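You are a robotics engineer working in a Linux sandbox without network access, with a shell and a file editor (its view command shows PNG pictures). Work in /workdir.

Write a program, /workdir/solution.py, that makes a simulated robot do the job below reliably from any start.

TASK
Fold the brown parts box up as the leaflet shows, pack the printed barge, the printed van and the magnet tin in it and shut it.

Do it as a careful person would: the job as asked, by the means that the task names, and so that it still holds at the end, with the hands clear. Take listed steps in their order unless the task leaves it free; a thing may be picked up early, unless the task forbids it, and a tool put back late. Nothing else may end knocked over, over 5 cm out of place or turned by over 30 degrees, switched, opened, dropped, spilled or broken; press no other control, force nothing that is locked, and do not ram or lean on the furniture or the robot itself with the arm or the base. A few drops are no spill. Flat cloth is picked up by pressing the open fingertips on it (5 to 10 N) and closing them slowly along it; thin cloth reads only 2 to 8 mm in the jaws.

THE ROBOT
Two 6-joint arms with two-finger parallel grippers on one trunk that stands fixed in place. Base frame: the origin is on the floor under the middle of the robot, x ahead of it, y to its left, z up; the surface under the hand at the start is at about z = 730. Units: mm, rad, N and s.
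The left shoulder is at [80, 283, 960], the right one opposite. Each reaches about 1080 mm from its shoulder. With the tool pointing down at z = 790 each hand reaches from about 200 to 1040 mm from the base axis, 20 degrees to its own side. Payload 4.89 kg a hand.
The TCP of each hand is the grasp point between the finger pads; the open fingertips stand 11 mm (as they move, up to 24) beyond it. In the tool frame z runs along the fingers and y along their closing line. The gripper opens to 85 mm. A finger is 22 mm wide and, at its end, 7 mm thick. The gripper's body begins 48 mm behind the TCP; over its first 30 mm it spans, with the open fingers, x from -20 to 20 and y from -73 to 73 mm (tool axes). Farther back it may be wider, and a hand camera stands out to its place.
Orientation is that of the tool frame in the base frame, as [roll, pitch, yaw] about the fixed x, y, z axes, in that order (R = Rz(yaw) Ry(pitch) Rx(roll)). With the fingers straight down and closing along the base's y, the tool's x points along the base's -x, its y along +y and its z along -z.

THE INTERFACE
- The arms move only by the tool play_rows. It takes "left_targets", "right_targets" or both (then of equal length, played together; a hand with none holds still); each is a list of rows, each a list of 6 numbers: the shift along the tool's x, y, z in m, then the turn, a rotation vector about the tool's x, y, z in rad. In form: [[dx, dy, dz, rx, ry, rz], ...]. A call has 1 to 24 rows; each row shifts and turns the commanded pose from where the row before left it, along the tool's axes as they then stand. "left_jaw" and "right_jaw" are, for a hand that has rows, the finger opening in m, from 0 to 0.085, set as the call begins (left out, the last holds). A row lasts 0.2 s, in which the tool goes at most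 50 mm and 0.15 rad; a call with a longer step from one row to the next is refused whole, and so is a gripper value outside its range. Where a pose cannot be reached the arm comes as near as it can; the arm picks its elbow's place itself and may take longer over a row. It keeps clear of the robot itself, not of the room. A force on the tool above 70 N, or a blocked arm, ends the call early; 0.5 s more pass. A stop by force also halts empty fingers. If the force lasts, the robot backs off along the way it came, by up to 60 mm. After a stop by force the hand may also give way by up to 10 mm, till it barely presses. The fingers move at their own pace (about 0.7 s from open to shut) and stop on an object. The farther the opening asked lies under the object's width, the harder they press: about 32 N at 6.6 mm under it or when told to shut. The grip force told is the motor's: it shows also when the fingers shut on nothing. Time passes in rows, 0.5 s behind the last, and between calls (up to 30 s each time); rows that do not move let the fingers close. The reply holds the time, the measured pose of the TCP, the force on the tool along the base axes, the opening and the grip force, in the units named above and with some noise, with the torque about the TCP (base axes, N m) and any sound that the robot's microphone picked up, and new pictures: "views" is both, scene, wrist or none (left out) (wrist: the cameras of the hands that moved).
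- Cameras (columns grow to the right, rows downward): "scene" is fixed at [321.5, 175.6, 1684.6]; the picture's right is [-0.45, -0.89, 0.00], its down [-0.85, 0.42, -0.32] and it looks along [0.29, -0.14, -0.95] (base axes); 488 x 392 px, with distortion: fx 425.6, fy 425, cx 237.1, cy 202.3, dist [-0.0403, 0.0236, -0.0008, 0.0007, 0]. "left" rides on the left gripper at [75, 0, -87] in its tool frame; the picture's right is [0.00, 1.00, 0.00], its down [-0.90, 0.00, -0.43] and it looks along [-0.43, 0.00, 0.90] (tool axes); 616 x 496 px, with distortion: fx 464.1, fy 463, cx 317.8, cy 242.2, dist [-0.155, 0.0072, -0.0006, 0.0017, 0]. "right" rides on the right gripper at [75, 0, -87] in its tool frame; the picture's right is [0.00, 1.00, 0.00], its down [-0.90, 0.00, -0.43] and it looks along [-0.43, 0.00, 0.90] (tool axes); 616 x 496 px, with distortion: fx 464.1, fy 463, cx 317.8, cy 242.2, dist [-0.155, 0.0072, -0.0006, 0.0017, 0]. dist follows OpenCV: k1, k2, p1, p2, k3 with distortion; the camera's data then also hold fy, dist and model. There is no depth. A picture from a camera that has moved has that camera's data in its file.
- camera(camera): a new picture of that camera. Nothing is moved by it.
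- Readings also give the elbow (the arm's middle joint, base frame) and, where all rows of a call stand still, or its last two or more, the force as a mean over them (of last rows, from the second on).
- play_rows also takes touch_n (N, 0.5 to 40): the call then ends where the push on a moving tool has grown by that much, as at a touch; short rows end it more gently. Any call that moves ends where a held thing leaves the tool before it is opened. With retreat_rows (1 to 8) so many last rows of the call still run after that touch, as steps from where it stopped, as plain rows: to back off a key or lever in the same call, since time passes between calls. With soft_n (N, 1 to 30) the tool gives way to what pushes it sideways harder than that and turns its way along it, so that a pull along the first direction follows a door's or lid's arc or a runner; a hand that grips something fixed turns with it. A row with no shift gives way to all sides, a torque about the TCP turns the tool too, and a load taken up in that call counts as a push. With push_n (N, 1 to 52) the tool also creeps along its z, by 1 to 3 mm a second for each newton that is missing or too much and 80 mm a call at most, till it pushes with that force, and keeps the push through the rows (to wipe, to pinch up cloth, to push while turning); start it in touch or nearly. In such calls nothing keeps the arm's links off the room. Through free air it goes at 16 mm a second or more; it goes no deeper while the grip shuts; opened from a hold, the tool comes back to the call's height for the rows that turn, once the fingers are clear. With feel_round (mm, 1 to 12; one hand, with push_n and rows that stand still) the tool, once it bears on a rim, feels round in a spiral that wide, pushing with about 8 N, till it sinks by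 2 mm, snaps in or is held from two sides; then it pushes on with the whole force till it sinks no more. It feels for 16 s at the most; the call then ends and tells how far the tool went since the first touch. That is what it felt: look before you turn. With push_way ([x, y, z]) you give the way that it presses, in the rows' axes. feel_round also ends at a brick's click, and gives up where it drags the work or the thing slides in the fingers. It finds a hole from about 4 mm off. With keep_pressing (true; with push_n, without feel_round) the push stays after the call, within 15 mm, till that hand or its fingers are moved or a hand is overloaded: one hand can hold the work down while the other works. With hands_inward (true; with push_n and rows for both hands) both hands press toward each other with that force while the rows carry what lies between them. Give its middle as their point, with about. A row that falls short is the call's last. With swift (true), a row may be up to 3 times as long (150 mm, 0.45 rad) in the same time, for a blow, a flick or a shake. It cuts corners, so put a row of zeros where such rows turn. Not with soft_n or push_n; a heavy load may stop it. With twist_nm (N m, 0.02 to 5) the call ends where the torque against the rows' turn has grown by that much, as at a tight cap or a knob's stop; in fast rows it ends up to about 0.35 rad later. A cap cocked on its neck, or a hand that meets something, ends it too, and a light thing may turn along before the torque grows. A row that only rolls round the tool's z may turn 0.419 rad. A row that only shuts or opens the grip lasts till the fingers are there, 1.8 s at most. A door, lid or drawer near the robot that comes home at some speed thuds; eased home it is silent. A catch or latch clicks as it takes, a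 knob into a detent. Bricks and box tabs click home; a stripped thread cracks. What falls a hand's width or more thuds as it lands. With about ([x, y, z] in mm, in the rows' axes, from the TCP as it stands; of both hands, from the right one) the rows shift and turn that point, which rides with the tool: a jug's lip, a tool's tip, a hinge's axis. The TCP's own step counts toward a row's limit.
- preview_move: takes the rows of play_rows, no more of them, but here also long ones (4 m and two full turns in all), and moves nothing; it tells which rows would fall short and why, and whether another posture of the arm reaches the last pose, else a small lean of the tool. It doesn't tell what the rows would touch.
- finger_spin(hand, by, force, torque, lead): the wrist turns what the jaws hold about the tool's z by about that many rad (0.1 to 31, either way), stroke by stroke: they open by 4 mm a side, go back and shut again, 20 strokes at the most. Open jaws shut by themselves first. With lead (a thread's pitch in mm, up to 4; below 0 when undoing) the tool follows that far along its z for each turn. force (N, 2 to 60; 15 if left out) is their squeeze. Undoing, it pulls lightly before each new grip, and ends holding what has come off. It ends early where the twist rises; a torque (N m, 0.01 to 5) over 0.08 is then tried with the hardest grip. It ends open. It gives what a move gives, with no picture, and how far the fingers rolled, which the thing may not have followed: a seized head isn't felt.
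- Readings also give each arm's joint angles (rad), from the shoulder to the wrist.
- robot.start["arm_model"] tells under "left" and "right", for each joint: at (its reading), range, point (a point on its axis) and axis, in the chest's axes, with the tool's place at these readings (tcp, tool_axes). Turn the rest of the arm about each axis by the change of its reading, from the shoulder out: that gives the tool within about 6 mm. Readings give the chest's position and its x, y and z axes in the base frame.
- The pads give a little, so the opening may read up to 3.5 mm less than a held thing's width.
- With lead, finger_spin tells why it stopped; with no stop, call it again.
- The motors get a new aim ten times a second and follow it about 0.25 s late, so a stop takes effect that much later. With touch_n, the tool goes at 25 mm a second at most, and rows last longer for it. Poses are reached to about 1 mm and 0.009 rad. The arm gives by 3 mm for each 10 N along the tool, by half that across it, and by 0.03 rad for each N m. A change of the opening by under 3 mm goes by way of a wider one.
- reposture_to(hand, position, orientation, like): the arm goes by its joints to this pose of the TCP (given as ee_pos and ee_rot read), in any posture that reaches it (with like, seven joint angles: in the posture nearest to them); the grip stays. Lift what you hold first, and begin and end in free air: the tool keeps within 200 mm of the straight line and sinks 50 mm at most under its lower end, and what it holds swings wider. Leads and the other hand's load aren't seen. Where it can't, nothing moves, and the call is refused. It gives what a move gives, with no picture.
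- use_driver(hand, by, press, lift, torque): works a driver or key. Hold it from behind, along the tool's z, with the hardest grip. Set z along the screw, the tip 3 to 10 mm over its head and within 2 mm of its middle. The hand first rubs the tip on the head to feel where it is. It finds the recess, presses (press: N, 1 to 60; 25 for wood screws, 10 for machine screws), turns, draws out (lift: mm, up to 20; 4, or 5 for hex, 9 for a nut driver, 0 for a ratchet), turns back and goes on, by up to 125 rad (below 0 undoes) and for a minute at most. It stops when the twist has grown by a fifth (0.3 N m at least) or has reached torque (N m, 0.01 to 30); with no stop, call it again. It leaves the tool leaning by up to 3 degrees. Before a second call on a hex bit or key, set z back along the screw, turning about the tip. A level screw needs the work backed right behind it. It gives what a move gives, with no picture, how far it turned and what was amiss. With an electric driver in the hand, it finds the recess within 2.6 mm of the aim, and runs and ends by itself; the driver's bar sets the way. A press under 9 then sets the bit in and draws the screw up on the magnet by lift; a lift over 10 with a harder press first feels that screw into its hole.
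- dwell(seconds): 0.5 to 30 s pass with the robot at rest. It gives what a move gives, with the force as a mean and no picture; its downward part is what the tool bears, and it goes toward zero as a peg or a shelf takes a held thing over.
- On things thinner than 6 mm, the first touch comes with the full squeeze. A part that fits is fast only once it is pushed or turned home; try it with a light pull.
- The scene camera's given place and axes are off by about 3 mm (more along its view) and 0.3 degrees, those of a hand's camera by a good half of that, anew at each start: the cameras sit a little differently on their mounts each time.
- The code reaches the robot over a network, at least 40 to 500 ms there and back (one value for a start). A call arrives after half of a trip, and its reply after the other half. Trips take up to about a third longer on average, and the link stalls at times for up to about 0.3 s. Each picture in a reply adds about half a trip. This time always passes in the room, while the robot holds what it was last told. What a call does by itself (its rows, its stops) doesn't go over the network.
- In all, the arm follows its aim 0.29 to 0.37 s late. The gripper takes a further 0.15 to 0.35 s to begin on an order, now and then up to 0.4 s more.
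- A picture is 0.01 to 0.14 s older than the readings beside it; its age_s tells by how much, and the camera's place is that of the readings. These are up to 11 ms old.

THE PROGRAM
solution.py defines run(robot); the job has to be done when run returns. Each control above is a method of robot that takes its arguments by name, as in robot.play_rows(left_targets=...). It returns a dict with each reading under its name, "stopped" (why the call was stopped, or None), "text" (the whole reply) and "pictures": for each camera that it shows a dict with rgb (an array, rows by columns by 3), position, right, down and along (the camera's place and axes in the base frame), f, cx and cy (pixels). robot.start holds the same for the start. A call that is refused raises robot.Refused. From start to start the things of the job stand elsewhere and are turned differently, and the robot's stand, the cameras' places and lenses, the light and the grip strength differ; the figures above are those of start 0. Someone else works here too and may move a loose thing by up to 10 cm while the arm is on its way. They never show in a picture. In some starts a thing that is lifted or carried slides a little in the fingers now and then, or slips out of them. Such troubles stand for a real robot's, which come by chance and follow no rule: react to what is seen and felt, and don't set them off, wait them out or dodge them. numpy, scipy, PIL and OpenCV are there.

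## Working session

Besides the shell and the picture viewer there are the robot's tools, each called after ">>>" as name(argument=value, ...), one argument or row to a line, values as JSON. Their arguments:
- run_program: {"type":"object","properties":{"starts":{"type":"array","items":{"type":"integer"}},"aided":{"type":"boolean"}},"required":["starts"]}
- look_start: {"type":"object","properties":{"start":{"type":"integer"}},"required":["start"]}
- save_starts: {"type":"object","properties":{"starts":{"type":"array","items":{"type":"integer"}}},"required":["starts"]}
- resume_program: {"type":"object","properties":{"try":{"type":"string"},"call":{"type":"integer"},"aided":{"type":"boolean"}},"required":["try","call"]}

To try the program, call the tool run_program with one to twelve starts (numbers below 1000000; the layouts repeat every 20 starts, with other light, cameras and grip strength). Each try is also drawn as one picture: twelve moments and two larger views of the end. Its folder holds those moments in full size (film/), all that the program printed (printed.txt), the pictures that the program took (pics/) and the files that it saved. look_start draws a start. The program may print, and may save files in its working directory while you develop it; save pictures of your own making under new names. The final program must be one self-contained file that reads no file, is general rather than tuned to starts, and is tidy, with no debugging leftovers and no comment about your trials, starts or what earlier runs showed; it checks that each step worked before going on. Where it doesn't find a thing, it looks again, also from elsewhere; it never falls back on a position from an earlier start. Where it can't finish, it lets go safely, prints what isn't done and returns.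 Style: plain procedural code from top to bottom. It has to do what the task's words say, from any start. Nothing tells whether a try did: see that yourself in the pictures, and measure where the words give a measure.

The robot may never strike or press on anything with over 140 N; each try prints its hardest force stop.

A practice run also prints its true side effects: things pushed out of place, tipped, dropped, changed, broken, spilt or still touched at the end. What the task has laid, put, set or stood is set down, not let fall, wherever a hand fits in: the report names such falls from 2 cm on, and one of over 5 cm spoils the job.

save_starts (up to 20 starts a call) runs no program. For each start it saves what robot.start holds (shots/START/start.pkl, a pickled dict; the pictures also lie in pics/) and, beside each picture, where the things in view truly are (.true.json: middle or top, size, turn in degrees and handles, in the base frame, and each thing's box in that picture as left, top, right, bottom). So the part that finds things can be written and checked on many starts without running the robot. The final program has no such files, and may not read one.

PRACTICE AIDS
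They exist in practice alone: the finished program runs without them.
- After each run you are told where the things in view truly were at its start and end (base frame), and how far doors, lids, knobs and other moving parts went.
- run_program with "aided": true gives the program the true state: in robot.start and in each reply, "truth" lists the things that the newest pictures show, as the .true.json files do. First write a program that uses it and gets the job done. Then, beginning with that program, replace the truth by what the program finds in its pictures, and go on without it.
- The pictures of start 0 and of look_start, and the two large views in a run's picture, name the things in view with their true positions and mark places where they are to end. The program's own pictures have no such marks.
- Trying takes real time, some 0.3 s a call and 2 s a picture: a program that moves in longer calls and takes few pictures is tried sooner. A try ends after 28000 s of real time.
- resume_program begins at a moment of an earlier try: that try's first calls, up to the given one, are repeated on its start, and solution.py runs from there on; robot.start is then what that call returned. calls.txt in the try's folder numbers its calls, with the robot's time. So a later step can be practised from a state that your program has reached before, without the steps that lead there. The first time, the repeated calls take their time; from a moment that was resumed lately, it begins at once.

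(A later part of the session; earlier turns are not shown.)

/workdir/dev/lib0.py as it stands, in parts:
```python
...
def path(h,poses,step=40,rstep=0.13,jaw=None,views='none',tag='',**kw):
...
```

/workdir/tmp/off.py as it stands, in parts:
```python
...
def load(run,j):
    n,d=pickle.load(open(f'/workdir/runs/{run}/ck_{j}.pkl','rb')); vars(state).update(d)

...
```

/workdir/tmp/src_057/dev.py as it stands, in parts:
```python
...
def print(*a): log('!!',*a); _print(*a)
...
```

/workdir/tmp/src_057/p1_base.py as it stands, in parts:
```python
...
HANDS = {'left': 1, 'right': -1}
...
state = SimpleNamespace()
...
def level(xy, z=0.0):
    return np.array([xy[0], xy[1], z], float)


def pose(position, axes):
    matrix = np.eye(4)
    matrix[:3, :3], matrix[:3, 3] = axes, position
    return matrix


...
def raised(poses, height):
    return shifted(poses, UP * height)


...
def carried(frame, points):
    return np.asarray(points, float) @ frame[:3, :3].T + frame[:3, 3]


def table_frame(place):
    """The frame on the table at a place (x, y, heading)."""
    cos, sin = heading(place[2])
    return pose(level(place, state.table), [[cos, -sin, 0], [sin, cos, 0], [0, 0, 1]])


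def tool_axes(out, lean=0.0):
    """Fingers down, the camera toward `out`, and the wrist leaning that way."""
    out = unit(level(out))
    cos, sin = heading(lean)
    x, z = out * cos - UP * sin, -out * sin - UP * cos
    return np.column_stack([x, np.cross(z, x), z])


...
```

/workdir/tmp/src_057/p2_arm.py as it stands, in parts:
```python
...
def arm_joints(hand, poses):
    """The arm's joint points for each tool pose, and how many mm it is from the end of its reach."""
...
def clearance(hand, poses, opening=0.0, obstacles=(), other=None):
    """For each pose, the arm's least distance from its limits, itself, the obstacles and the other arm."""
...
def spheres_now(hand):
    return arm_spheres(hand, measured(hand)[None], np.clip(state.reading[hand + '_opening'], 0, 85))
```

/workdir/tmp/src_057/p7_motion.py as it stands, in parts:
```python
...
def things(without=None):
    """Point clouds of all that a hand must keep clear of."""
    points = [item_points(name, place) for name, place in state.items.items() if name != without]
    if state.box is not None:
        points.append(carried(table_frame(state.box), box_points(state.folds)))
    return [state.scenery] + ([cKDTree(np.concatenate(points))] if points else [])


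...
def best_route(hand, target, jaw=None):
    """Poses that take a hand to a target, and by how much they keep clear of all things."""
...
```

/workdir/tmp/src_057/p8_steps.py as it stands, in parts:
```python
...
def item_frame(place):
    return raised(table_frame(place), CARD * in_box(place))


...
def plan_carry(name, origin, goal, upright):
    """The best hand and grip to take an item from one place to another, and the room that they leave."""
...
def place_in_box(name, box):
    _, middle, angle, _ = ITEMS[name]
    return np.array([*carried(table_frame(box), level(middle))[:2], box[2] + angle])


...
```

```bash
cd /workdir; cat src/p3*.py; cat tmp/off.py
```

```text
# -------------------------------------------------------------------------------------- vision

def camera_axes(picture):
    return np.array([picture['right'], picture['down'], picture['along']], float)


def top_view(picture, middle, half, scale, height=0.0):
    """The picture laid on a level plane: a square of the table with `scale` pixels a mm."""
    camera, axes = np.array(picture['position'], float), camera_axes(picture)
    lens = np.array([[picture['f'], 0, picture['cx']], [0, picture['fy'], picture['cy']], [0, 0, 1]])
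    size = int(2 * half * scale)
    corner = np.array(middle[:2], float) - half
    plane = state.table + height
    to_ray = axes @ np.column_stack([[1 / scale, 0, 0], [0, 1 / scale, 0], level(corner, plane) - camera])
    columns, rows = np.meshgrid(np.arange(size), np.arange(size))
    rays = np.dstack([columns, rows, np.ones_like(rows)]) @ to_ray.T
    u, v = cv2.initUndistortRectifyMap(lens, np.array(picture['dist'], float), np.linalg.inv(to_ray),
                                       np.eye(3), (size, size), cv2.CV_32FC1)
    rgb = np.asarray(picture['rgb'], np.float32)
    seen = (np.hypot(rays[..., 0], rays[..., 1]) < 1.15 * rays[..., 2]) & (u > 2) & (v > 2)
    seen &= (u < rgb.shape[1] - 3) & (v < rgb.shape[0] - 3)
    rays = unit(rays).astype(np.float32)
    for centre, radius in picture['arms']:
        toward = (axes @ (centre - camera)).astype(np.float32)
        if toward[2] > radius:
            seen &= rays @ toward < np.sqrt(toward @ toward - radius ** 2)
    logs = np.log(cv2.remap(cv2.GaussianBlur(rgb, (0, 0), 0.7), u, v, cv2.INTER_LINEAR) + 4)
    return SimpleNamespace(camera=camera, corner=corner, scale=scale, plane=plane, seen=seen,
                           light=logs.mean(2), tint=logs[..., :2] - logs[..., 1:])


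def view_pixels(view, points):
    """Where points in space show in a top view."""
    stretch = (view.camera[2] - view.plane) / np.maximum(view.camera[2] - points[..., 2:], 20)
    return (view.camera[:2] + (points[..., :2] - view.camera[:2]) * stretch - view.corner) * view.scale


def disc(radius):
    size = 2 * int(round(radius)) + 1
    return cv2.getStructuringElement(cv2.MORPH_ELLIPSE, (size, size))


def distance_from(mask):
    return cv2.distanceTransform(np.uint8(~mask), cv2.DIST_L2, 5)


def grown(mask, radius):
    return distance_from(mask) <= radius if radius >= 0 else distance_from(~mask) > -radius


def closed(mask, radius):
    return grown(grown(mask, radius), -radius)


def opened(mask, radius):
    return grown(grown(mask, -radius), radius)


def hull(mask):
    filled = np.zeros(mask.shape, np.uint8)
    if mask.any():
        cv2.fillConvexPoly(filled, cv2.convexHull(cv2.findNonZero(np.uint8(mask))), 1)
    return filled > 0


def silhouette(view, place, folds, panels=PANELS):
    mask = np.zeros(view.seen.shape, np.uint8)
    frame, faces = table_frame(place), box_faces(folds)
    for name in panels:
        for face in view_pixels(view, carried(frame, faces[name])):
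            cv2.fillPoly(mask, [np.int32(np.round(face * 16))], 1, cv2.LINE_8, 4)
    return mask.astype(bool)


def search_box(picture, middle, half):
    """Rough places of the box: the best match of its outline, either way round."""
    view = top_view(picture, middle, half + 290, 0.25)
    warmth = view.tint.sum(2)
    warmth = np.clip(warmth - np.percentile(warmth[view.seen], 25), 0.15, 0.5)
    warmth[~view.seen] = 0.3
    expected = middle if state.box is None else state.box
    stencil = SimpleNamespace(**vars(view))
    stencil.corner, stencil.seen = np.array(expected[:2]) - 290, np.zeros((145, 145), bool)
    matches = []
    for angle in range(0, 360, 5):
        inside = silhouette(stencil, (*expected[:2], angle), state.folds)
        rim, ring = inside & ~grown(inside, -7), grown(inside, 5) & ~inside
        template = 0.7 * rim / rim.sum() + 0.3 * inside / inside.sum() - ring / ring.sum()
        _, score, _, at = cv2.minMaxLoc(cv2.matchTemplate(warmth, np.float32(template), cv2.TM_CCORR))
        matches.append((score, *(view.corner + 290 + np.array(at) / view.scale), angle))
    best = max(matches)
    turned = max(match for match in matches if abs(wrapped(match[3] - best[3])) > 150)
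    return np.array(best[1:]), np.array(turned[1:])


def colours(view, inside):
    """The tints of the card and of the table round it, and the table's brightness."""
    core = grown(inside, -6 * view.scale) & view.seen
    ring = grown(inside, 45 * view.scale) & ~grown(inside, 8 * view.scale) & view.seen
    if min(core.sum(), ring.sum()) < 2000 * view.scale ** 2:
        return None
    warmth = view.tint.sum(2)
    ring &= warmth <= np.percentile(warmth[ring], 70)
    return SimpleNamespace(card=np.median(view.tint[core], 0), table=np.median(view.tint[ring], 0),
                           light=np.median(view.light[ring]))


def card_share(view, colour):
    """How far each pixel's tint lies from the table's (0) toward the card's (1), and how far aside."""
    contrast = colour.card - colour.table
    relative = view.tint - colour.table
    return relative @ contrast / (contrast @ contrast), abs(relative @ unit([-contrast[1], contrast[0]]))


def card_evidence(view, colour):
    """+1 where the view shows card, -1 where it shows the table, 0 where it shows neither.

    Beyond the table's edge nothing counts, for the floor has the card's colour.
    """
    share, aside = card_share(view, colour)
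    known = view.seen & (aside < 0.15) & (view.light > colour.light - 1.3)
    table = opened(known & (share < 0.3) & (view.light > colour.light - 0.45), 7 * view.scale)
    return np.float32(np.clip(3 * (share - 0.5), -1, 1) * (known & hull(table)))


def climb(score, values, strides, toll):
    """Improve values by ever shorter strides, each of which has to gain more than its toll."""
    best = score(values)
    for size in (6, 3, 1.5, 0.7, 0.3):
        improved = True
        while improved:
            improved = False
            for stride in np.vstack([strides, -strides]) * size:
                trial = score(values + stride)
                if trial > best + toll * size:
                    values, best, improved = values + stride, trial, True
    return values


def fit_box(picture, place, folds, loose=()):
    """Fit the box to its silhouette, and tell how well its edge agrees.

    The place comes from the firm part of the outline.  The `loose` creases then keep their angles
    unless the picture speaks against them; a half raised lid is always fitted.
    """
    near = picture['position'][2] < state.table + 700
    view = top_view(picture, carried(table_frame(place), (0, 50, 0)), 270, 1.0 if near else 0.6)
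    colour = colours(view, silhouette(view, place, folds))
    if colour is None or (colour.card - colour.table).sum() < 0.2:
        return SimpleNamespace(place=place, folds=folds, agreement=0.0)
    evidence = card_evidence(view, colour)
    springy = ['lid'] if 0 < folds.get('lid', 0) < 60 else []
    names = [*loose, *(name for name in springy if name not in loose)]
    angles = expected = np.array([folds.get(name, 0) for name in names], float)
    tolls = np.array([200 * (name not in springy) for name in names]) * view.scale ** 2
    turns = np.eye(len(names))
    strides = np.diag([1, 1, 0.35])
    strides[2, :2] = heading(place[2]) * 0.3

    def outline(place, angles):
        return silhouette(view, place, {**folds, **dict(zip(names, angles))})

    def merit(angles):
        return evidence[outline(place, angles)].sum() - tolls @ np.minimum(abs(angles - expected) / 8, 1)

    for _ in range(2 if names else 1):
        inside, firm = outline(place, angles), evidence.copy()
        for turn in np.vstack([turns, -turns]) * 8:
            firm[grown(opened(outline(place, angles + turn) != inside, 1), 8 * view.scale)] = 0
        place = climb(lambda trial: firm[outline(trial, angles)].sum(), np.array(place, float), strides, 2)
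        choices = [[angle, *(range(0, 91, 18) if name in loose else ())] for name, angle in zip(names, expected)]
        angles = climb(merit, max(np.array(list(product(*choices))), key=merit), 2 * turns, 12)
    inside = outline(place, angles)
    within = evidence[grown(inside, -1 * view.scale) & ~grown(inside, -5 * view.scale)]
    beyond = evidence[grown(inside, 5 * view.scale) & ~grown(inside, 1 * view.scale)]
    agreement = (within.sum() - beyond.sum()) / (abs(within).sum() + abs(beyond).sum() + 200)
    return SimpleNamespace(place=place, folds={**folds, **dict(zip(names, angles))},
                           agreement=agreement, colour=colour)


import sys,glob,pickle,json,time,numpy as np,cv2
np.set_printoptions(suppress=True,precision=1,linewidth=200)
exec(''.join(open(f).read() for f in sorted(glob.glob('/workdir/src/p[0-9]*.py'))))
def start(k):
    s=pickle.load(open(f'/workdir/shots/{k}/start.pkl','rb'))
    state.reading=s; state.table=730.; state.box=None; state.folds={}
    pic=dict(s['pictures']['scene'])
    pic['arms']=[(c,r+4) for h in HANDS for C,R,_ in [spheres_now(h)] for c,r in zip(C[0],R)]
    t=json.load(open(f'/workdir/shots/{k}/pics/000_scene.true.json')); t=t['things'] if isinstance(t,dict) else t
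    return pic,{x['name']:x for x in t}
def show(view):
    g=view.light-(view.tint[...,0]-view.tint[...,1])/3
    im=np.clip(np.exp(np.dstack([g-view.tint[...,1],g,g+view.tint[...,0]]))-4,0,255).astype(np.uint8)
    im[~view.seen]//=3
    return im
def mont(ims,cols,f='/workdir/tmp/a.png'):
    while len(ims)%cols: ims.append(ims[0]*0)
    cv2.imwrite(f,np.vstack([np.hstack(ims[i:i+cols]) for i in range(0,len(ims),cols)]))
def setup(k):
    pic,T=start(k); pic['name']='scene'
    b=max([fit_box(pic,p,{}) for p in search_box(pic,(550,0),550)],key=lambda x:x.agreement)
    tr=T['brown parts box']; off=np.array(tr['centre'][:2])-b.place[:2]
    pic['position']=np.array(pic['position'])+level(off); state.box=b.place+level(off); state.colours={'scene':b.colour}
    for n in ('bare','covered','leaflets','mat'): setattr(state,n,np.zeros((640,640),bool))
    add_to_map(pic); finish_map()
    return pic,T
NAMES={'van':'printed van','tin':'magnet tin','barge':'printed barge'}

from PIL import Image
def loadpic(run,name,jaw=0):
    j=json.load(open(f'/workdir/runs/{run}/pics/{name}.json')); j['rgb']=np.array(Image.open(f'/workdir/runs/{run}/pics/{name}.png').convert('RGB'))
    j['name']=cam=name.split('_')[1]; j['position']=np.array(j['position'],float); j['arms']=[]
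    if cam!='scene':
        M=np.array([[0,1,0],[-0.9,0,-0.43],[-0.43,0,0.9]]); A=np.array([j['right'],j['down'],j['along']])
        U,_,V=np.linalg.svd(A.T@M); Rm=U@V
        P=pose(j['position']-Rm@(75,0,-87),Rm); C,R,_=arm_spheres(cam,P[None],jaw); j['arms']=[(c,r+4) for c,r in zip(C[0],R)]
    return j
def load(run,j):
    n,d=pickle.load(open(f'/workdir/runs/{run}/ck_{j}.pkl','rb')); vars(state).update(d)

import re
AB={'rs':'right side','ls':'left side','rfe':'right front ear','rbe':'right back ear','lfe':'left front ear','lbe':'left back ear','fw':'front wall','wt':'wall top','iw':'inner wall','bw':'back wall','l':'lid','lf':'flap','rlw':'right wing','llw':'left wing'}
def shots(run):
    """every picture of a run in which the box was fitted, with truth"""
    L=open(f'/workdir/runs/{run}/log.txt').read().split('\n')
    pics=[p.split('/')[-1][:-4] for p in sorted(glob.glob(f'/workdir/runs/{run}/pics/*.png')) if '/000_' not in p]
    out=[];k=-1;T={};job=0;fits=[];jaw={}
    for l in L:
        m=re.match(r'\d+ \d+s \S+ (l|r) .*op([\d.]+)',l)
        if m: jaw[m.group(1)]=float(m.group(2))
        if 'CHECKPOINT' in l: job+=1
        if ' CAM ' in l:
            k+=1; fits=[]; who=l.split()[3] if len(l.split())>3 else ''; call=int(l.split()[0])
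            T.update({AB[w.split('=')[0]]:float(w.split('=')[1]) for w in l.split() if '=' in w})
        if l.startswith('   fit'):
            fits.append((float(l.split()[1]),np.array(l[l.find('[')+1:l.find(']')].split(),float)))
        if l.startswith('   SEE') and 'True' in l and 'err' in l and job>0:
            e=np.r_[np.array(l[l.find('[')+1:l.find(']')].split(),float),float(l.split()[-1])]
            p=max(fits,key=lambda f:f[0])[1]
            cam=pics[k].split('_')[1]
            out.append(SimpleNamespace(run=run,pic=pics[k],call=call,job=job,who=who,folds=dict(T),true=p-e,err=e,agree=max(f[0] for f in fits),jaw=jaw.get(cam[0],0),cam=cam))
    return out
def picture_of(s):
    load(s.run,'j0'); p=loadpic(s.run,s.pic,s.jaw)
    p['position']=p['position']+state.mounts[p['name']]@camera_axes(p)
    return p
def overlay(p,place,folds,half=270):
    view=top_view(p,carried(table_frame(place),(0,50,0)),half,1.0); S=silhouette(view,place,folds); col=colours(view,S)
    ev=card_evidence(view,col); im=show(view); e=np.dstack([np.uint8(127+120*ev)]*3)
    cs,_=cv2.findContours(np.uint8(S),cv2.RETR_LIST,cv2.CHAIN_APPROX_NONE)
    cv2.drawContours(e,cs,-1,(0,0,255),1)
    return im,e
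```

```bash
cd /workdir; ls runs/057_start135 | head -30; sed -n 430,437p runs/057_start135/calls.txt | cut -c1-300; cat > tmp/f1.py <<'E'
exec(open('/workdir/tmp/off.py').read())
load('057_start135','j10')
print(state.box,state.folds,state.items)
def fake(aims,op):
    state.reading={}
    for h,P in aims.items():
        state.aim[h]=P; state.reading[h+'_ee_pos']=P[:3,3]; state.reading[h+'_ee_rot']=Rotation.from_matrix(P[:3,:3]).as_euler('xyz'); state.reading[h+'_opening']=op
def parkpose(hand):
    for x, y in ((310, 480), (230, 660), (110, 780)):
        spot = np.array([x, y * HANDS[hand]])
        if np.linalg.norm(spot - state.box[:2]) > 430: break
    return pose(level(spot, state.table + 320), tool_axes((60, 420 * HANDS[hand]) - spot))
fake({h:parkpose(h) for h in HANDS},40)
org=np.r_[carried(table_frame(state.box),(178.7,113,0))[:2],state.items['barge'][2]]
state.items['barge']=org
c=plan_carry('barge',org,place_in_box('barge',state.box),True); print(c.hand,c.room)
T=item_frame(c.goal)@c.grip
state.items['barge']=c.goal
fake({'left':raised(T,80),'right':parkpose('right')},40)
print(np.linalg.inv(table_frame(state.box))@T)
r=best_route('left',parkpose('left')); print(r.margin)
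B=np.linalg.inv(table_frame(state.box))
for P in r.path[:14]:
    print(carried(B,P[:3,3]),clearance('left',P,40).round(),clearance('left',P,40,things()).round(), arm_joints('left',P[None]).spin)
E
python3 tmp/f1.py
```

```text
calls.txt
ck_j0.pkl
ck_j1.pkl
ck_j10.pkl
ck_j11.pkl
ck_j12.pkl
ck_j2.pkl
ck_j3.pkl
ck_j4.pkl
ck_j5.pkl
ck_j6.pkl
ck_j7.pkl
ck_j8.pkl
ck_j9.pkl
film
film.png
log.txt
pics
printed.txt
solution.py
430 1407.0 s play_rows
431 1412.7 s play_rows
432 1416.9 s play_rows
433 1419.0 s play_rows
434 1422.0 s play_rows
435 1427.5 s play_rows
436 1430.6 s play_rows
437 1434.8 s play_rows
[ 371.6 -420.5  351.9] {'right side': 91, 'right front ear': 89, 'right back ear': 89, 'left side': 91, 'left front ear': 89, 'left back ear': 89, 'front wall': 89, 'wall top': 86, 'inner wall': 93, 'right wing': 96, 'left wing': 96, 'flap': 51, 'lid': np.float64(22.4), 'back wall': 47} {'van': array([ 395.6, -440.5,  174. ]), 'barge': array([ 579.9, -438.8,   36. ]), 'tin': array([ 338.7, -620.4,  108. ])}
left -10.868797913081153
[[ -0.    1.    0.  -40. ]
 [  1.    0.    0.    4. ]
 [  0.    0.   -1.   30.1]
 [  0.    0.    0.    1. ]]
2.0
[-45.5  36.6 117.9] [56.] [8.] [34.9]
[-50.9  69.1 125.7] [80.] [-2.] [34.8]
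[-56.4 101.7 133.4] [80.] [-14.] [34.7]
[-61.9 134.2 141.2] [80.] [-8.] [34.5]
[-67.4 166.8 149. ] [80.] [20.] [34.4]
[-72.8 199.3 156.8] [80.] [52.] [34.3]
[-78.3 231.9 164.5] [80.] [80.] [34.1]
[-83.8 264.4 172.3] [80.] [80.] [34.]
[-89.3 297.  180.1] [80.] [80.] [33.9]
[-94.7 329.5 187.8] [80.] [80.] [33.7]
[-100.2  362.1  195.6] [80.] [80.] [33.6]
[-105.7  394.6  203.4] [80.] [80.] [33.4]
[-111.2  427.2  211.2] [80.] [80.] [33.3]
[-116.6  459.7  218.9] [80.] [80.] [33.2]
```

```bash
cd /workdir; cat >> tmp/f1.py <<'E'
S=state.aim['left']
print('start',clearance('left',S,40),clearance('left',S,40,things()),clearance('left',S,40,[state.scenery]),clearance('left',S,40,(),spheres_now('right')))
E=parkpose('left'); print('end',clearance('left',E,40),clearance('left',E,40,things()))
print([round(clearance('left',P,40,(),spheres_now('right'))[0]) for P in r.path])
E
python3 tmp/f1.py | tail -3
```

```text
start [26.2] [12.4] [26.2] [-20.]
end [67.1] [67.1]
[-11, 1, 15, 26, 43, 65, 80, 80, 80, 80, 80, 80, 80, 80, 80, 80, 80, 80, 80, 80, 80, 80, 73, 65, 62, 62, 67, 67]
```

```bash
cd /workdir; grep -n "" runs/057_start135/log.txt | sed -n '703,760p' | cut -c1-330 | grep -v "fit \|CAM\|ITEMS\|SEE"; grep -l "robot's body\|would meet" runs/*/log.txt runs/*/printed.txt 2>/dev/null; cat runs/057_start135/printed.txt | cut -c1-400
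```

```text
706:   PLACE [ 356.8 -332.5  355.1] [  0. -30.   0.] 19s
707:509 1724s retreat<glide<travel r [-206.4 -495.4  317.6] F[0.5 0.2 0.8] op84.7 
708:510 1729s retreat<glide<travel r [ -84.3 -214.3  188.9] F[-0.2 -0.2  0. ] op0.0  right hand out of reach, approached as far as the arm can: row 17 (row 17: the arm would meet the robot's body; short by 13.0 mm and 0.087 rad)
709:511 1731s retreat<glide<travel r [  -2.5 -185.7  141.1] F[ 0.  -0.4  0. ] op0.0 
710:!! shut_lid: the right arm fell short
711:512 1734s retreat<let_go r [  -5.1 -197.9  229.2] F[-0.1 -0.1 -0.2] op0.0 
712:513 1740s retreat<glide<travel r [-189.4 -473.2  312.2] F[ 0.3 -0.5 -0.8] op0.0 
713:514 1742s retreat<glide<travel r [-204.  -497.9  317.8] F[ 0.1 -0.2 -0.2] op0.0 
717:516 1748s retreat<glide<travel r [ 30.4  44.  272.2] F[-0.9  0.4  0.7] op85.2 
724:   PLACE [ 356.9 -332.4  354.7] [  0. -30.   0.] 22s
725:518 1781s retreat<glide<travel r [-201.3 -498.5  322.8] F[1.5 0.  0.5] op85.2 
726:519 1785s retreat<glide<travel r [ -83.5 -215.2  186.6] F[0.8 0.2 0.1] op0.0  right hand out of reach, approached as far as the arm can: row 17 (row 17: the arm would meet the robot's body; short by 15.0 mm and 0.087 rad)
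727:520 1788s retreat<glide<travel r [  -1.8 -185.6  135.8] F[ 0.5 -0.7 -0.2] op0.0 
728:!! shut_lid: the right arm fell short
729:521 1791s retreat<let_go r [  -4.4 -198.8  224.3] F[-0.4 -0.1 -0.3] op0.0 
730:522 1797s retreat<glide<travel r [-201.3 -499.5  319.9] F[-0.3 -0.3  0.6] op0.0 
731:523 1798s retreat<glide<travel r [-201.3 -499.4  319.8] F[-0.4  0.2 -1. ] op0.0 
735:525 1805s retreat<glide<travel r [ 30.7  43.7 267.5] F[ 0.  -0.1 -0.2] op85.1 
742:   PLACE [ 357.3 -331.6  354.8] [  0. -30.   0.] 18s
743:527 1835s retreat<glide<travel r [-203.9 -498.9  319.5] F[0.1 0.  0.9] op85.1 
744:528 1839s retreat<glide<travel r [ -80.  -209.   188.1] F[-0.6  0.6  0.1] op0.0  right hand out of reach, approached as far as the arm can: row 17 (row 17: the arm would meet the robot's body; short by 7.0 mm and 0.035 rad)
745:529 1842s retreat<glide<travel r [  -1.3 -174.2  139.7] F[ 0.5 -0.5  0.1] op0.0 
746:!! shut_lid: the right arm fell short
747:530 1845s retreat<let_go r [  -2.9 -188.   227.9] F[ 0.1  0.2 -0.2] op0.0 
748:Traceback (most recent call last):
749:  File "solution.py", line 2018, in go
750:    persevere(*job[1:]); checkpoint('j%d'%i)
751:    ~~~~~~~~~^^^^^^^^^^
752:  File "solution.py", line 1905, in persevere
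753:    make_room(steps)
754:    ~~~~~~~~~^^^^^^^
755:  File "solution.py", line 1461, in make_room
756:    slide_box(place)
757:    ~~~~~~~~~^^^^^^^
758:  File "solution.py", line 1432, in slide_box
759:    travel(hand, raised(placed(hold), 70), jaw=0)
760:    ~~~~~~^^^^^^^^^^^^^^^^^^^^^^^^^^^^^^^^^^^^^^^
runs/039_start30/log.txt
runs/039_start32/log.txt
runs/043_start33/log.txt
runs/044_start30/log.txt
runs/054_start55/log.txt
runs/055_start18/log.txt
runs/056_start115/log.txt
runs/056_start75/log.txt
runs/056_start93/log.txt
runs/057_start101/log.txt
runs/057_start135/log.txt
pack: the tin slipped out of the fingers
shut_lid: the box is not where it was seen
shut_lid: the right arm fell short
shut_lid: the right arm fell short
shut_lid: the right arm fell short
    ~~~~~~^^^^^^^^^^^^^^^^^^^^^^^^^^^^^^^^^^^^^^^
  File "solution.py", line 988, in travel
    glide(hand, route.path, jaw=jaw)
    ~~~~~^^^^^^^^^^^^^^^^^^^^^^^^^^^
  File "solution.py", line 896, in glide
    raise Trouble(f'the {hand} arm fell short')
<run_path>.Trouble: the right arm fell short
```

```bash
cd /workdir; grep -n "" runs/057_start118/log.txt | sed -n '/CHECKPOINT j7/,/CHECKPOINT j9/p' | cut -c1-200 | head -80
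```

```text
334:== CHECKPOINT j7 call 228
335:229 758s retreat<glide<travel l [ -1.9 106.6 105.2] F[-0.2  0.3  0.9] op0.0 
336:230 760s retreat<glide<travel l [ -0.5 106.5  92.5] F[0.1 0.2 0.2] op0.0 
337:231 764s pin<begin<lift_flap l [  0.2 133.8  35.6] F[ 0.3  0.  -0.5] op0.0 
338:232 765s pin<begin<lift_flap l [  0.3 133.4  28.4] F[ 6.8  2.7 25.6] op0.0 
339:233 770s retreat<glide<travel r [  0.2 193.3 233.5] F[ 0.  -0.3  0.3] op0.0 
340:234 CAM right look_from<begin<lift_flap iw=86 lbe=88 llw=97 ls=90 rbe=88 rlw=96 rs=90 wt=94
341:   fit 0.86 [622.3  51.1 128.7] {} 0.1s
342:   SEE right True  err [0.3 0.1] 0.7
343:235 773s retreat<glide<travel r [  3.1 273.   86.7] F[-0.2 -0.6  0.7] op0.0 
344:236 776s retreat<glide<touch_beside r [ -2.5 272.9  32.3] F[-0.1  0.6 -0.2] op0.0 
345:237 779s touch_down<touch_beside<lift_edge r [ -3.2 270.8  21.8] F[-0.  -0.6 -0.2] op0.0 
346:!! lift_flap: the fingers found no table
347:238 783s retreat<let_go r [ -3.2 270.9 111.1] F[ 0.2 -0.   0.8] op0.0 
348:239 785s retreat<unpin<let_go l [ -0.2 132.2  43.9] F[-0.1 -0.3 -0.1] op0.0 
349:240 788s retreat<let_go l [  1.5  89.3 121.4] F[ 0.4 -0.  -0.4] op0.0 
350:241 794s retreat<glide<travel l [454.2  -9.6 290.3] F[ 0.1 -0.2  0.1] op0.0 
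351:242 797s retreat<glide<travel l [530.  -27.2 320.1] F[ 0.2 -1.   0. ] op0.0 
352:243 801s retreat<glide<travel r [-219.7  577.   318.8] F[0.3 0.2 0.3] op0.0 
353:244 CAM scene look_again 
354:   fit 0.74 [622.6  50.7 128.1] {} 0.2s
355:   SEE scene True  err [ 0.6 -0.3] 0.1
356:245 807s retreat<glide<travel l [-30.6  30.9 267.9] F[0.3 0.8 0.4] op85.1 
357:246 CAM left look_from<look_down<inspect fw=89 iw=86 lbe=88 llw=97 ls=90 rbe=88 rlw=96 rs=90 wt=94
358:   fit 0.90 [623.4  51.9 128.9] {} 0.2s
359:   SEE left True  err [1.4 0.9] 0.9
360:   ITEMS ['van', 'barge', 'tin']
361:   ITEMS ['van', 'barge', 'tin']
362:   ITEMS ['van', 'barge', 'tin'] van (array([ 0.4, -0.1]), 5) barge (array([ 1.4, -0.1]), -1) tin (array([-0.6, -1.1]), -1)
363:   PLACE [623.4  51.9 188.9] [ 0.  0. 60.] 2s
364:247 824s retreat<glide<travel l [531.9 -25.  321.2] F[-0.2 -0.6 -0.1] op85.1 
365:248 830s retreat<glide<travel l [147.8 -26.3 157.8] F[-0.7  0.3 -0.4] op0.0 
366:249 832s retreat<glide<travel l [ -1.4 -25.6  95. ] F[ 0.5 -0.7 -0.1] op0.0 
367:250 838s retreat<glide<travel r [ -1.9 140.1  94.5] F[0.  0.5 0. ] op0.0 
368:251 842s slide_box<make_room l [  2.3 -18.7  28.5] F[-1.   0.   1.1] op0.0 stopped in row 20 (left hand): the force on the tool changed by as much as was asked; the commanded pose now l
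369:252 847s slide_box<make_room r [  0.  139.8  28.4] F[0.8 0.2 1.6] op0.0 stopped in row 20 (right hand): the force on the tool changed by as much as was asked; the commanded pose now 
370:253 853s slide_box<make_room l [18.8 -6.6 28.5] F[ 0.5 -2.2  7.2] op0.0 r [-127.    60.2   28.2] F[0.8 5.  6.1] op0.0 
371:254 854s slide_box<make_room l [17.8 -5.5 28.3] F[ 0.6 -2.5  7.1] op0.0 r [-130.1   55.1   27.9] F[3.2 5.2 9.5] op0.0 
372:255 857s slide_box<make_room l [  5.4 -18.4  96.1] F[ 0.   0.7 -0.2] op0.0 r [-17.7 139.7  94.8] F[ 0.3  0.2 -0.4] op0.0 
373:256 862s retreat<glide<travel r [397.2 481.8 314.9] F[ 0.8  0.5 -0.3] op0.0 
374:257 864s retreat<glide<travel r [397.2 481.8 314.9] F[ 0.4 -0.1 -0.1] op0.0 
375:258 870s retreat<glide<travel l [-31.5  43.4 268.9] F[-0.3  0.   0.1] op85.3 
376:259 CAM left look_from<look_down<inspect fw=89 iw=86 lbe=88 llw=81 ls=90 rbe=88 rlw=96 rs=90 wt=94
377:   fit 0.80 [641.9  48.3 160. ] {} 0.2s
378:   SEE left True  err [0.9 1.3] 1.0
379:   ITEMS ['van', 'barge', 'tin'] van (array([2.5, 0.6]), 5)
380:   PLACE [686.9  93.3 160. ] [45. 45.  0.] 0s
381:260 878s retreat<glide<travel l [ 457.3 -289.4  323.3] F[ 0.5 -0.3  0.3] op85.3 
382:261 884s retreat<glide<travel l [  2.1 -19.1  97. ] F[0.1 0.3 0.8] op0.0 
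383:262 886s retreat<glide<travel l [  2.  -19.5  97.3] F[-0.7  0.7  0.3] op0.0 
384:263 890s slide_box<make_room l [  1.6 -19.2  28.5] F[0.  0.5 1.6] op0.0 stopped in row 20 (left hand): the force on the tool changed by as much as was asked; the commanded pose now l
385:264 895s slide_box<make_room l [-33.9 -95.   28.4] F[0.8 1.5 3.8] op0.0 
386:265 897s slide_box<make_room l [ -7.4 -38.1  97.7] F[-0.   0.4  0.1] op0.0 
387:266 903s retreat<glide<travel l [-28.7  29.8 271.1] F[-0.6  0.4 -0.4] op84.7 
388:267 905s retreat<glide<travel l [-29.6  29.5 271.2] F[ 0.   0.  -0.2] op84.7 
389:268 CAM left look_from<look_down<inspect fw=89 iw=86 lbe=88 llw=81 ls=90 rbe=88 rlw=96 rs=90 wt=94
390:   fit 0.84 [686.7  95.2 160.6] {} 0.3s
391:   SEE left True  err [0.7 0.2] 0.6
392:   ITEMS ['van', 'barge', 'tin'] van (array([2.4, 0.9]), 2)
393:269 914s retreat<glide<travel l [ -0.4 107.5  92.9] F[0.2 0.3 0.3] op0.0 
394:270 916s retreat<glide<travel l [ -0.3 107.4  93. ] F[-0.3  0.5  0.8] op0.0 
395:271 919s pin<begin<lift_flap l [  1.1 133.   34. ] F[ 0.5  0.2 -0.5] op0.0 
396:272 921s pin<begin<lift_flap l [  1.1 132.9  28.3] F[ 7.3 -0.7 23.9] op0.0 
397:273 927s retreat<glide<travel r [  1.7 189.6 228.9] F[-0.7 -1.   0.2] op0.0 
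398:274 CAM right look_from<begin<lift_flap iw=86 lbe=88 llw=81 ls=90 rbe=88 rlw=96 rs=90 wt=94
399:   fit 0.73 [687.2  94.9 160.8] {} 0.1s
400:   fit 0.73 [686.   95.2 161.3] {} 0.1s
401:   SEE right True  err [-0.   1.2] 1.3
402:275 930s retreat<glide<travel r [ -1.3 272.5  94.8] F[ 0.  -0.3 -0.8] op0.0 
403:276 933s retreat<glide<touch_beside r [  2.4 273.   29.8] F[-0.3 -0.5 -0.6] op0.0 
404:277 936s touch_down<touch_beside<lift_edge r [  0.8 273.6  24.2] F[-0.2 -0.5 -0.4] op0.0 stopped in row 8 (right hand): the force on the tool changed by as much as was asked; the commanded pose no
405:278 937s lift_edge<lift_flap r [  0.5 273.2  23.9] F[-0.8  1.1  1.3] op0.0 
406:279 940s push_and_lift<lift_edge<lift_flap r [ -0.9 267.9  23.7] F[1.5 9.  5.5] op0.0 
407:280 942s push_and_lift<lift_edge<lift_flap r [ -0.9 267.8  23.7] F[ 1.1 11.9  6.6] op0.0 
408:281 946s push_and_lift<lift_edge<lift_flap r [ -2.3 249.2  55.9] F[0.1 9.9 9. ] op0.0 
409:282 948s lift_edge<lift_flap r [ -1.5 252.5  58.6] F[-0.4 -0.3 -0.3] op0.0 
410:283 950s lift_edge<lift_flap r [ -0.3 280.4  57.2] F[-0.3 -0.1  0.2] op0.0 
411:284 952s retreat<withdraw<end r [ -0.  278.8 128.1] F[ 0.8 -0.4  0.1] op0.0 
412:285 954s retreat<unpin<end l [  2.8 132.1  41.4] F[ 0.3 -0.3  0.2] op0.0 
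413:286 957s retreat<end<lift_flap l [  1.6  98.6 101.8] F[ 1.2 -0.3 -0.5] op0.0 
```

```bash
cd /workdir; grep -h -A1 "out of reach" runs/05[4-7]_*/log.txt | cut -c1-260 | head -60; grep -c "out of reach" runs/05[4-7]_*/log.txt | grep -v ":0"; sed -n 508,512p runs/057_start135/calls.txt
```

```text
[313.4, -373.0, 815.4] [-3.138, 0.002, -1.939] [-0.365, -0.288, 0.0, 2.772, 2.489, 1.569, -1.567] ["right hand out of reach, approached as far as the arm can: row 1 (row 1: the arm would meet the robot's body; short by 3.0 mm and 0.0 rad)"]
[313.5, -372.9, 814.5] [-3.136, 0.002, -1.939] [-0.365, -0.283, 0.0, 2.773, 2.496, 1.569, -1.567] ["right hand out of reach, approached as far as the arm can: row 1 (row 1: the arm would meet the robot's body; short by 10.0 mm and 0.0 rad)"]
[313.5, -372.9, 814.6] [-3.136, 0.002, -1.939] [-0.365, -0.283, 0.0, 2.773, 2.496, 1.569, -1.567] ["right hand out of reach, approached as far as the arm can: row 1 (row 1: the arm would meet the robot's body; short by 11.0 mm and 0.0 rad)"]
[313.5, -372.9, 814.6] [-3.136, 0.002, -1.939] [-0.365, -0.283, 0.0, 2.773, 2.496, 1.569, -1.567] ["right hand out of reach, approached as far as the arm can: row 1 (row 1: the arm would meet the robot's body; short by 11.0 mm and 0.0 rad)"]
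[313.5, -372.9, 814.6] [-3.136, 0.002, -1.939] [-0.365, -0.283, 0.0, 2.773, 2.496, 1.569, -1.567] ["right hand out of reach, approached as far as the arm can: row 1 (row 1: the arm would meet the robot's body; short by 11.0 mm and 0.0 rad)"]
clock: 29.4
--
right hand out of reach, approached as far as the arm can: row 1 (row 1: the arm would meet the robot's body; short by 11.0 mm and 0.0 rad)
right joints allow a turn about the tool's z of: [0.0, -1.396]
--
399 1382s retreat<withdraw<end l [-117.9  176.7  121.9] F[-0.3 -0.   0.9] op0.2  left hand out of reach, approached as far as the arm can: row 2 (row 2: the arm would meet the other arm; short by 14.0 mm and 0.0 rad)
400 1384s retreat<unpin<end r [ 22.8 169.2  45.4] F[-0.8 -0.1  0.1] op0.1 
--
285 1007s retreat<glide<travel l [-100.4  135.6  230.1] F[ 0.8 -0.2  0.9] op0.0  left hand out of reach, approached as far as the arm can: row 22 (row 22: the arm would meet the other arm; short by 18.0 mm and 0.017 rad)
286 1008s retreat<glide<travel l [-99.9 136.2 230.4] F[ 0.6 -0.1 -0.3] op0.0 
--
276 862s pin<begin<raise_back_wall l [ -1.1 -70.9  71.6] F[-5.9  0.  23.7] op0.0  left hand out of reach, approached as far as the arm can: row 3 (row 3: the arm would meet the robot's body; short by 0.0 mm and 0.0 rad)
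277 867s retreat<glide<travel r [198.8 -22.7 271.9] F[-0.7 -0.5 -0.2] op0.0 
--
241 749s retreat<let_go r [   0.3 -119.4  136.9] F[-0.8  0.1  0.8] op0.1  right hand out of reach, approached as far as the arm can: row 8 (row 8: the arm would meet the robot's body; short by 8.0 mm and 0.0 rad)
242 755s retreat<glide<travel l [-460.3  255.3  298. ] F[-0.7  1.1 -0.1] op0.0 
--
337 1124s retreat<withdraw<end l [-119.3  175.   122.6] F[ 0.5  1.  -1. ] op0.0  left hand out of reach, approached as far as the arm can: row 2 (row 2: the arm would meet the other arm; short by 14.0 mm and 0.0 rad)
338 1126s retreat<unpin<end r [ 21.6 166.   45.5] F[ 0.1 -0.6 -0.5] op0.0 
--
510 1729s retreat<glide<travel r [ -84.3 -214.3  188.9] F[-0.2 -0.2  0. ] op0.0  right hand out of reach, approached as far as the arm can: row 17 (row 17: the arm would meet the robot's body; short by 13.0 mm and 0.087 rad)
511 1731s retreat<glide<travel r [  -2.5 -185.7  141.1] F[ 0.  -0.4  0. ] op0.0 
--
519 1785s retreat<glide<travel r [ -83.5 -215.2  186.6] F[0.8 0.2 0.1] op0.0  right hand out of reach, approached as far as the arm can: row 17 (row 17: the arm would meet the robot's body; short by 15.0 mm and 0.087 rad)
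520 1788s retreat<glide<travel r [  -1.8 -185.6  135.8] F[ 0.5 -0.7 -0.2] op0.0 
--
528 1839s retreat<glide<travel r [ -80.  -209.   188.1] F[-0.6  0.6  0.1] op0.0  right hand out of reach, approached as far as the arm can: row 17 (row 17: the arm would meet the robot's body; short by 7.0 mm and 0.035 rad)
529 1842s retreat<glide<travel r [  -1.3 -174.2  139.7] F[ 0.5 -0.5  0.1] op0.0 
runs/054_start55/log.txt:6
runs/056_start115/log.txt:1
runs/056_start75/log.txt:1
runs/056_start93/log.txt:1
runs/057_start101/log.txt:1
runs/057_start135/log.txt:4
508 1694.8 s camera
509 1724.5 s play_rows
510 1728.7 s play_rows
511 1731.4 s play_rows
512 1734.5 s play_rows
```

```bash
cd /workdir; python3 - <<'E'
import pickle,glob,collections,re
f=glob.glob('runs/055*/prev.pkl')[0]; o=pickle.load(open(f,'rb'))
c=collections.Counter(re.sub(r'[-\d.]+','#',t)[:200] for _,_,t in o)
for k,v in c.most_common(8): print(v,repr(k))
print(repr([t for _,_,t in o if 'fall short' in t][0]))
E
cat tmp/mock.sh; cat tmp/mock.py | head -80
```

```text
673 'every row is in reach'
5 "left hand would fall short: row # (row #: the arm would meet the robot's body; short by # mm and # rad; no clear posture reaches the last pose from here; it does with the tool turned by [#, #, #] rad "
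3 'left hand would fall short: row #, #, #, #, # (row #: the arm would meet the other arm; short by # mm and # rad; another posture of the arm reaches the last pose)'
2 'right hand would fall short: row #, #, #, # (row #: the arm would meet the other arm; short by # mm and # rad; no clear posture reaches the last pose from here; it does with the tool turned by [#, #, '
2 'right hand would fall short: row #, #, #, #, # (row #: the arm would meet the other arm; short by # mm and # rad; another posture of the arm reaches the last pose)'
2 "left hand would fall short: row #, #, # (row #: the arm would meet the robot's body; short by # mm and # rad; no clear posture reaches the last pose from here; it does with the tool turned by [#, #, #"
2 "right hand would fall short: row # (row #: the arm would meet the robot's body; short by # mm and # rad; no clear posture reaches the last pose from here; it does with the tool turned by [#, #, #] rad"
1 'left hand would fall short: row #, #, #, #, #, # (row #: the arm would meet the other arm; short by # mm and # rad; another posture of the arm reaches the last pose)'
'left hand would fall short: row 20, 21, 22, 23, 24 (row 20: the arm would meet the other arm; short by 22.0 mm and 0.0 rad; another posture of the arm reaches the last pose)'
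cd /workdir; (OMP_NUM_THREADS=1 python3 tmp/mock.py "${1:-range(0,20,2)}" > tmp/m0.txt 2>&1 & OMP_NUM_THREADS=1 python3 tmp/mock.py "${2:-range(1,20,2)}" > tmp/m1.txt 2>&1; wait); cat tmp/m0.txt tmp/m1.txt | grep -v "^{" | sort -n | cut -c1-420
# kinematic mock: python3 tmp/mock.py A B
exec(open('/workdir/tmp/off.py').read().replace('def start(k)','def start0(k)').replace('pic,T=start(k)','pic,T=start0(k)'))
import traceback
def peek(*a): pass
log=_box=peek
def why(h,path,op,other):
    C,R,sp=arm_spheres(h,path,op); a=arm_joints(h,path)
    bar=np.linalg.norm(np.maximum(C[...,[0,2]]-[160,800],0),axis=-1)-R; sc=state.scenery.query(C)[0]-R-4
    ot=(np.linalg.norm(C[:,:,None]-other[0][0],axis=-1)-R[:,None]-other[1]).min(2)
    v={'reach':sp.min(),'bar':bar.min(),'scen':sc.min(),'arm':ot.min()}; k=min(v,key=v.get)
    ex={'reach':'spin%.0f'%abs(a.spin).max(),'bar':bar.min(0).argmin(),'scen':sc.min(0).argmin(),'arm':ot.min(0).argmin()}[k]
    return f'{h[0]} {k} {ex} at {np.round(path[-1][:3,3])} {CUR[0]}'
class Mock:
    class Refused(Exception): pass
    def __init__(s,st): s.start=st; s.t=0; s.n=0; s.op={h:85. for h in HANDS}; state.reading=st; s.P={h:measured(h) for h in HANDS}; s.worst={}
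    def rd(s,stopped=None):
        r={'stopped':stopped,'text':'','clock':s.t}; s.n+=1
        for h in HANDS: r.update({h+'_ee_pos':s.P[h][:3,3].copy(),h+'_ee_rot':Rotation.from_matrix(s.P[h][:3,:3]).as_euler('xyz'),h+'_force':np.zeros(3),h+'_opening':s.op[h]})
        return r
    def dwell(s,seconds): s.t+=seconds; return s.rd()
    def play_rows(s,**k):
        fr=sys._getframe(1); names=[]
        while fr: names.append(fr.f_code.co_name); fr=fr.f_back
        names=[n for n in names if n not in('play','move','nudge','glide')]; stopped=None
        for h in HANDS:
            if h+'_targets' not in k: continue
            if h+'_jaw' in k:
                assert 0<=k[h+'_jaw']<=0.085; s.op[h]=k[h+'_jaw']*1000
                if names[0]=='pick' and s.op[h]==0: s.op[h]=sys._getframe(3).f_locals['width']
            path=[]
            for r in k[h+'_targets']:
                assert np.linalg.norm(r[:3])<=0.05 and np.linalg.norm(r[3:])<=0.15
                s.P[h]=s.P[h]@pose(np.array(r[:3])*1000,Rotation.from_rotvec(r[3:]).as_matrix()); path.append(s.P[h])
            if 'push_n' in k: s.P[h]=raised(s.P[h],-8)
            o=OTHER[h]; c=clearance(h,np.array(path),s.op[h],[state.scenery],arm_spheres(o,s.P[o][None],s.op[o])).min()
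            key='<'.join(names[:2])
            if c<-3 and len(k[h+'_targets']) and not (names[0]=='slide_box' and 'right_targets' in k and 'left_targets' in k): s.worst[key]=min(s.worst.get(key,(0,)),(round(c),why(h,np.array(path),s.op[h],arm_spheres(o,s.P[o][None],s.op[o]))))
            n=len(path)
            if 'touch_n' in k and names[0] in('touch_down','slide_box','set_down'):
                stopped='touch'; s.P[h]=raised(s.P[h],{'touch_down':4,'slide_box':8,'set_down':7}[names[0]])
        s.t+=n*0.2+0.8; TIME[names[0]]=TIME.get(names[0],0)+n*0.2+0.8
        return s.rd(stopped)
CUR=[None]; TIME={}
_pick=pick
def pick(name,goal): CUR[0]=name; return _pick(name,goal)
take_picture=lambda name:{'name':name}
see_box=lambda *a:True
note_items=lambda p,names,*a:set(names)
force=lambda *a:13 if sys._getframe(1).f_code.co_name!='roll_front' else 15+sys._getframe(1).f_locals['reach']*2+10
box_felt=lambda *a:None
top_view=top_view
_lid=lid_is_down
def lid_is_down():
    try: _lid()
    except KeyError: pass
    return True
_mr=best_place
def best_place(n):
    r=_mr(n)
    if np.any(r!=state.box): EV.append('slide%s'%np.round(r-state.box))
    return r
_si=shift_item
def shift_item(n,g):
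    if not in_box(g): EV.append('%s%s'%(n,np.round(g-state.items[n])[:2]))
    _si(n,g)
KS=eval(sys.argv[1])
if __name__=='__main__':
  for k in KS:
    st=pickle.load(open(f'/workdir/shots/{k}/start.pkl','rb')); m=Mock(st); start(m); EV=[]; t0=time.time()
    pic,T=setup(k); state.items={n:np.array([*T[x]['centre'][:2],T[x]['yaw']]) for n,x in NAMES.items() if x in T}
    for name in state.items:
        spot = np.int32((state.items[name][:2] - MAP_MIDDLE + MAP_HALF) * CELL)
        state.bare |= cv2.circle(np.zeros(state.bare.shape, np.uint8), spot, int(45 * CELL), 1, -1) > 0
    finish_map(); TRIES=1; res='ok'
    try:
        for h in HANDS: glide(h,raised(state.aim[h],max(0,1050-state.aim[h][2,3])),jaw=0); park(h)
        for j in jobs()[1:]:
            if j[3] is pack and j[-1] not in state.items: continue
            persevere(*j[1:])
        for h in HANDS: park(h)
```

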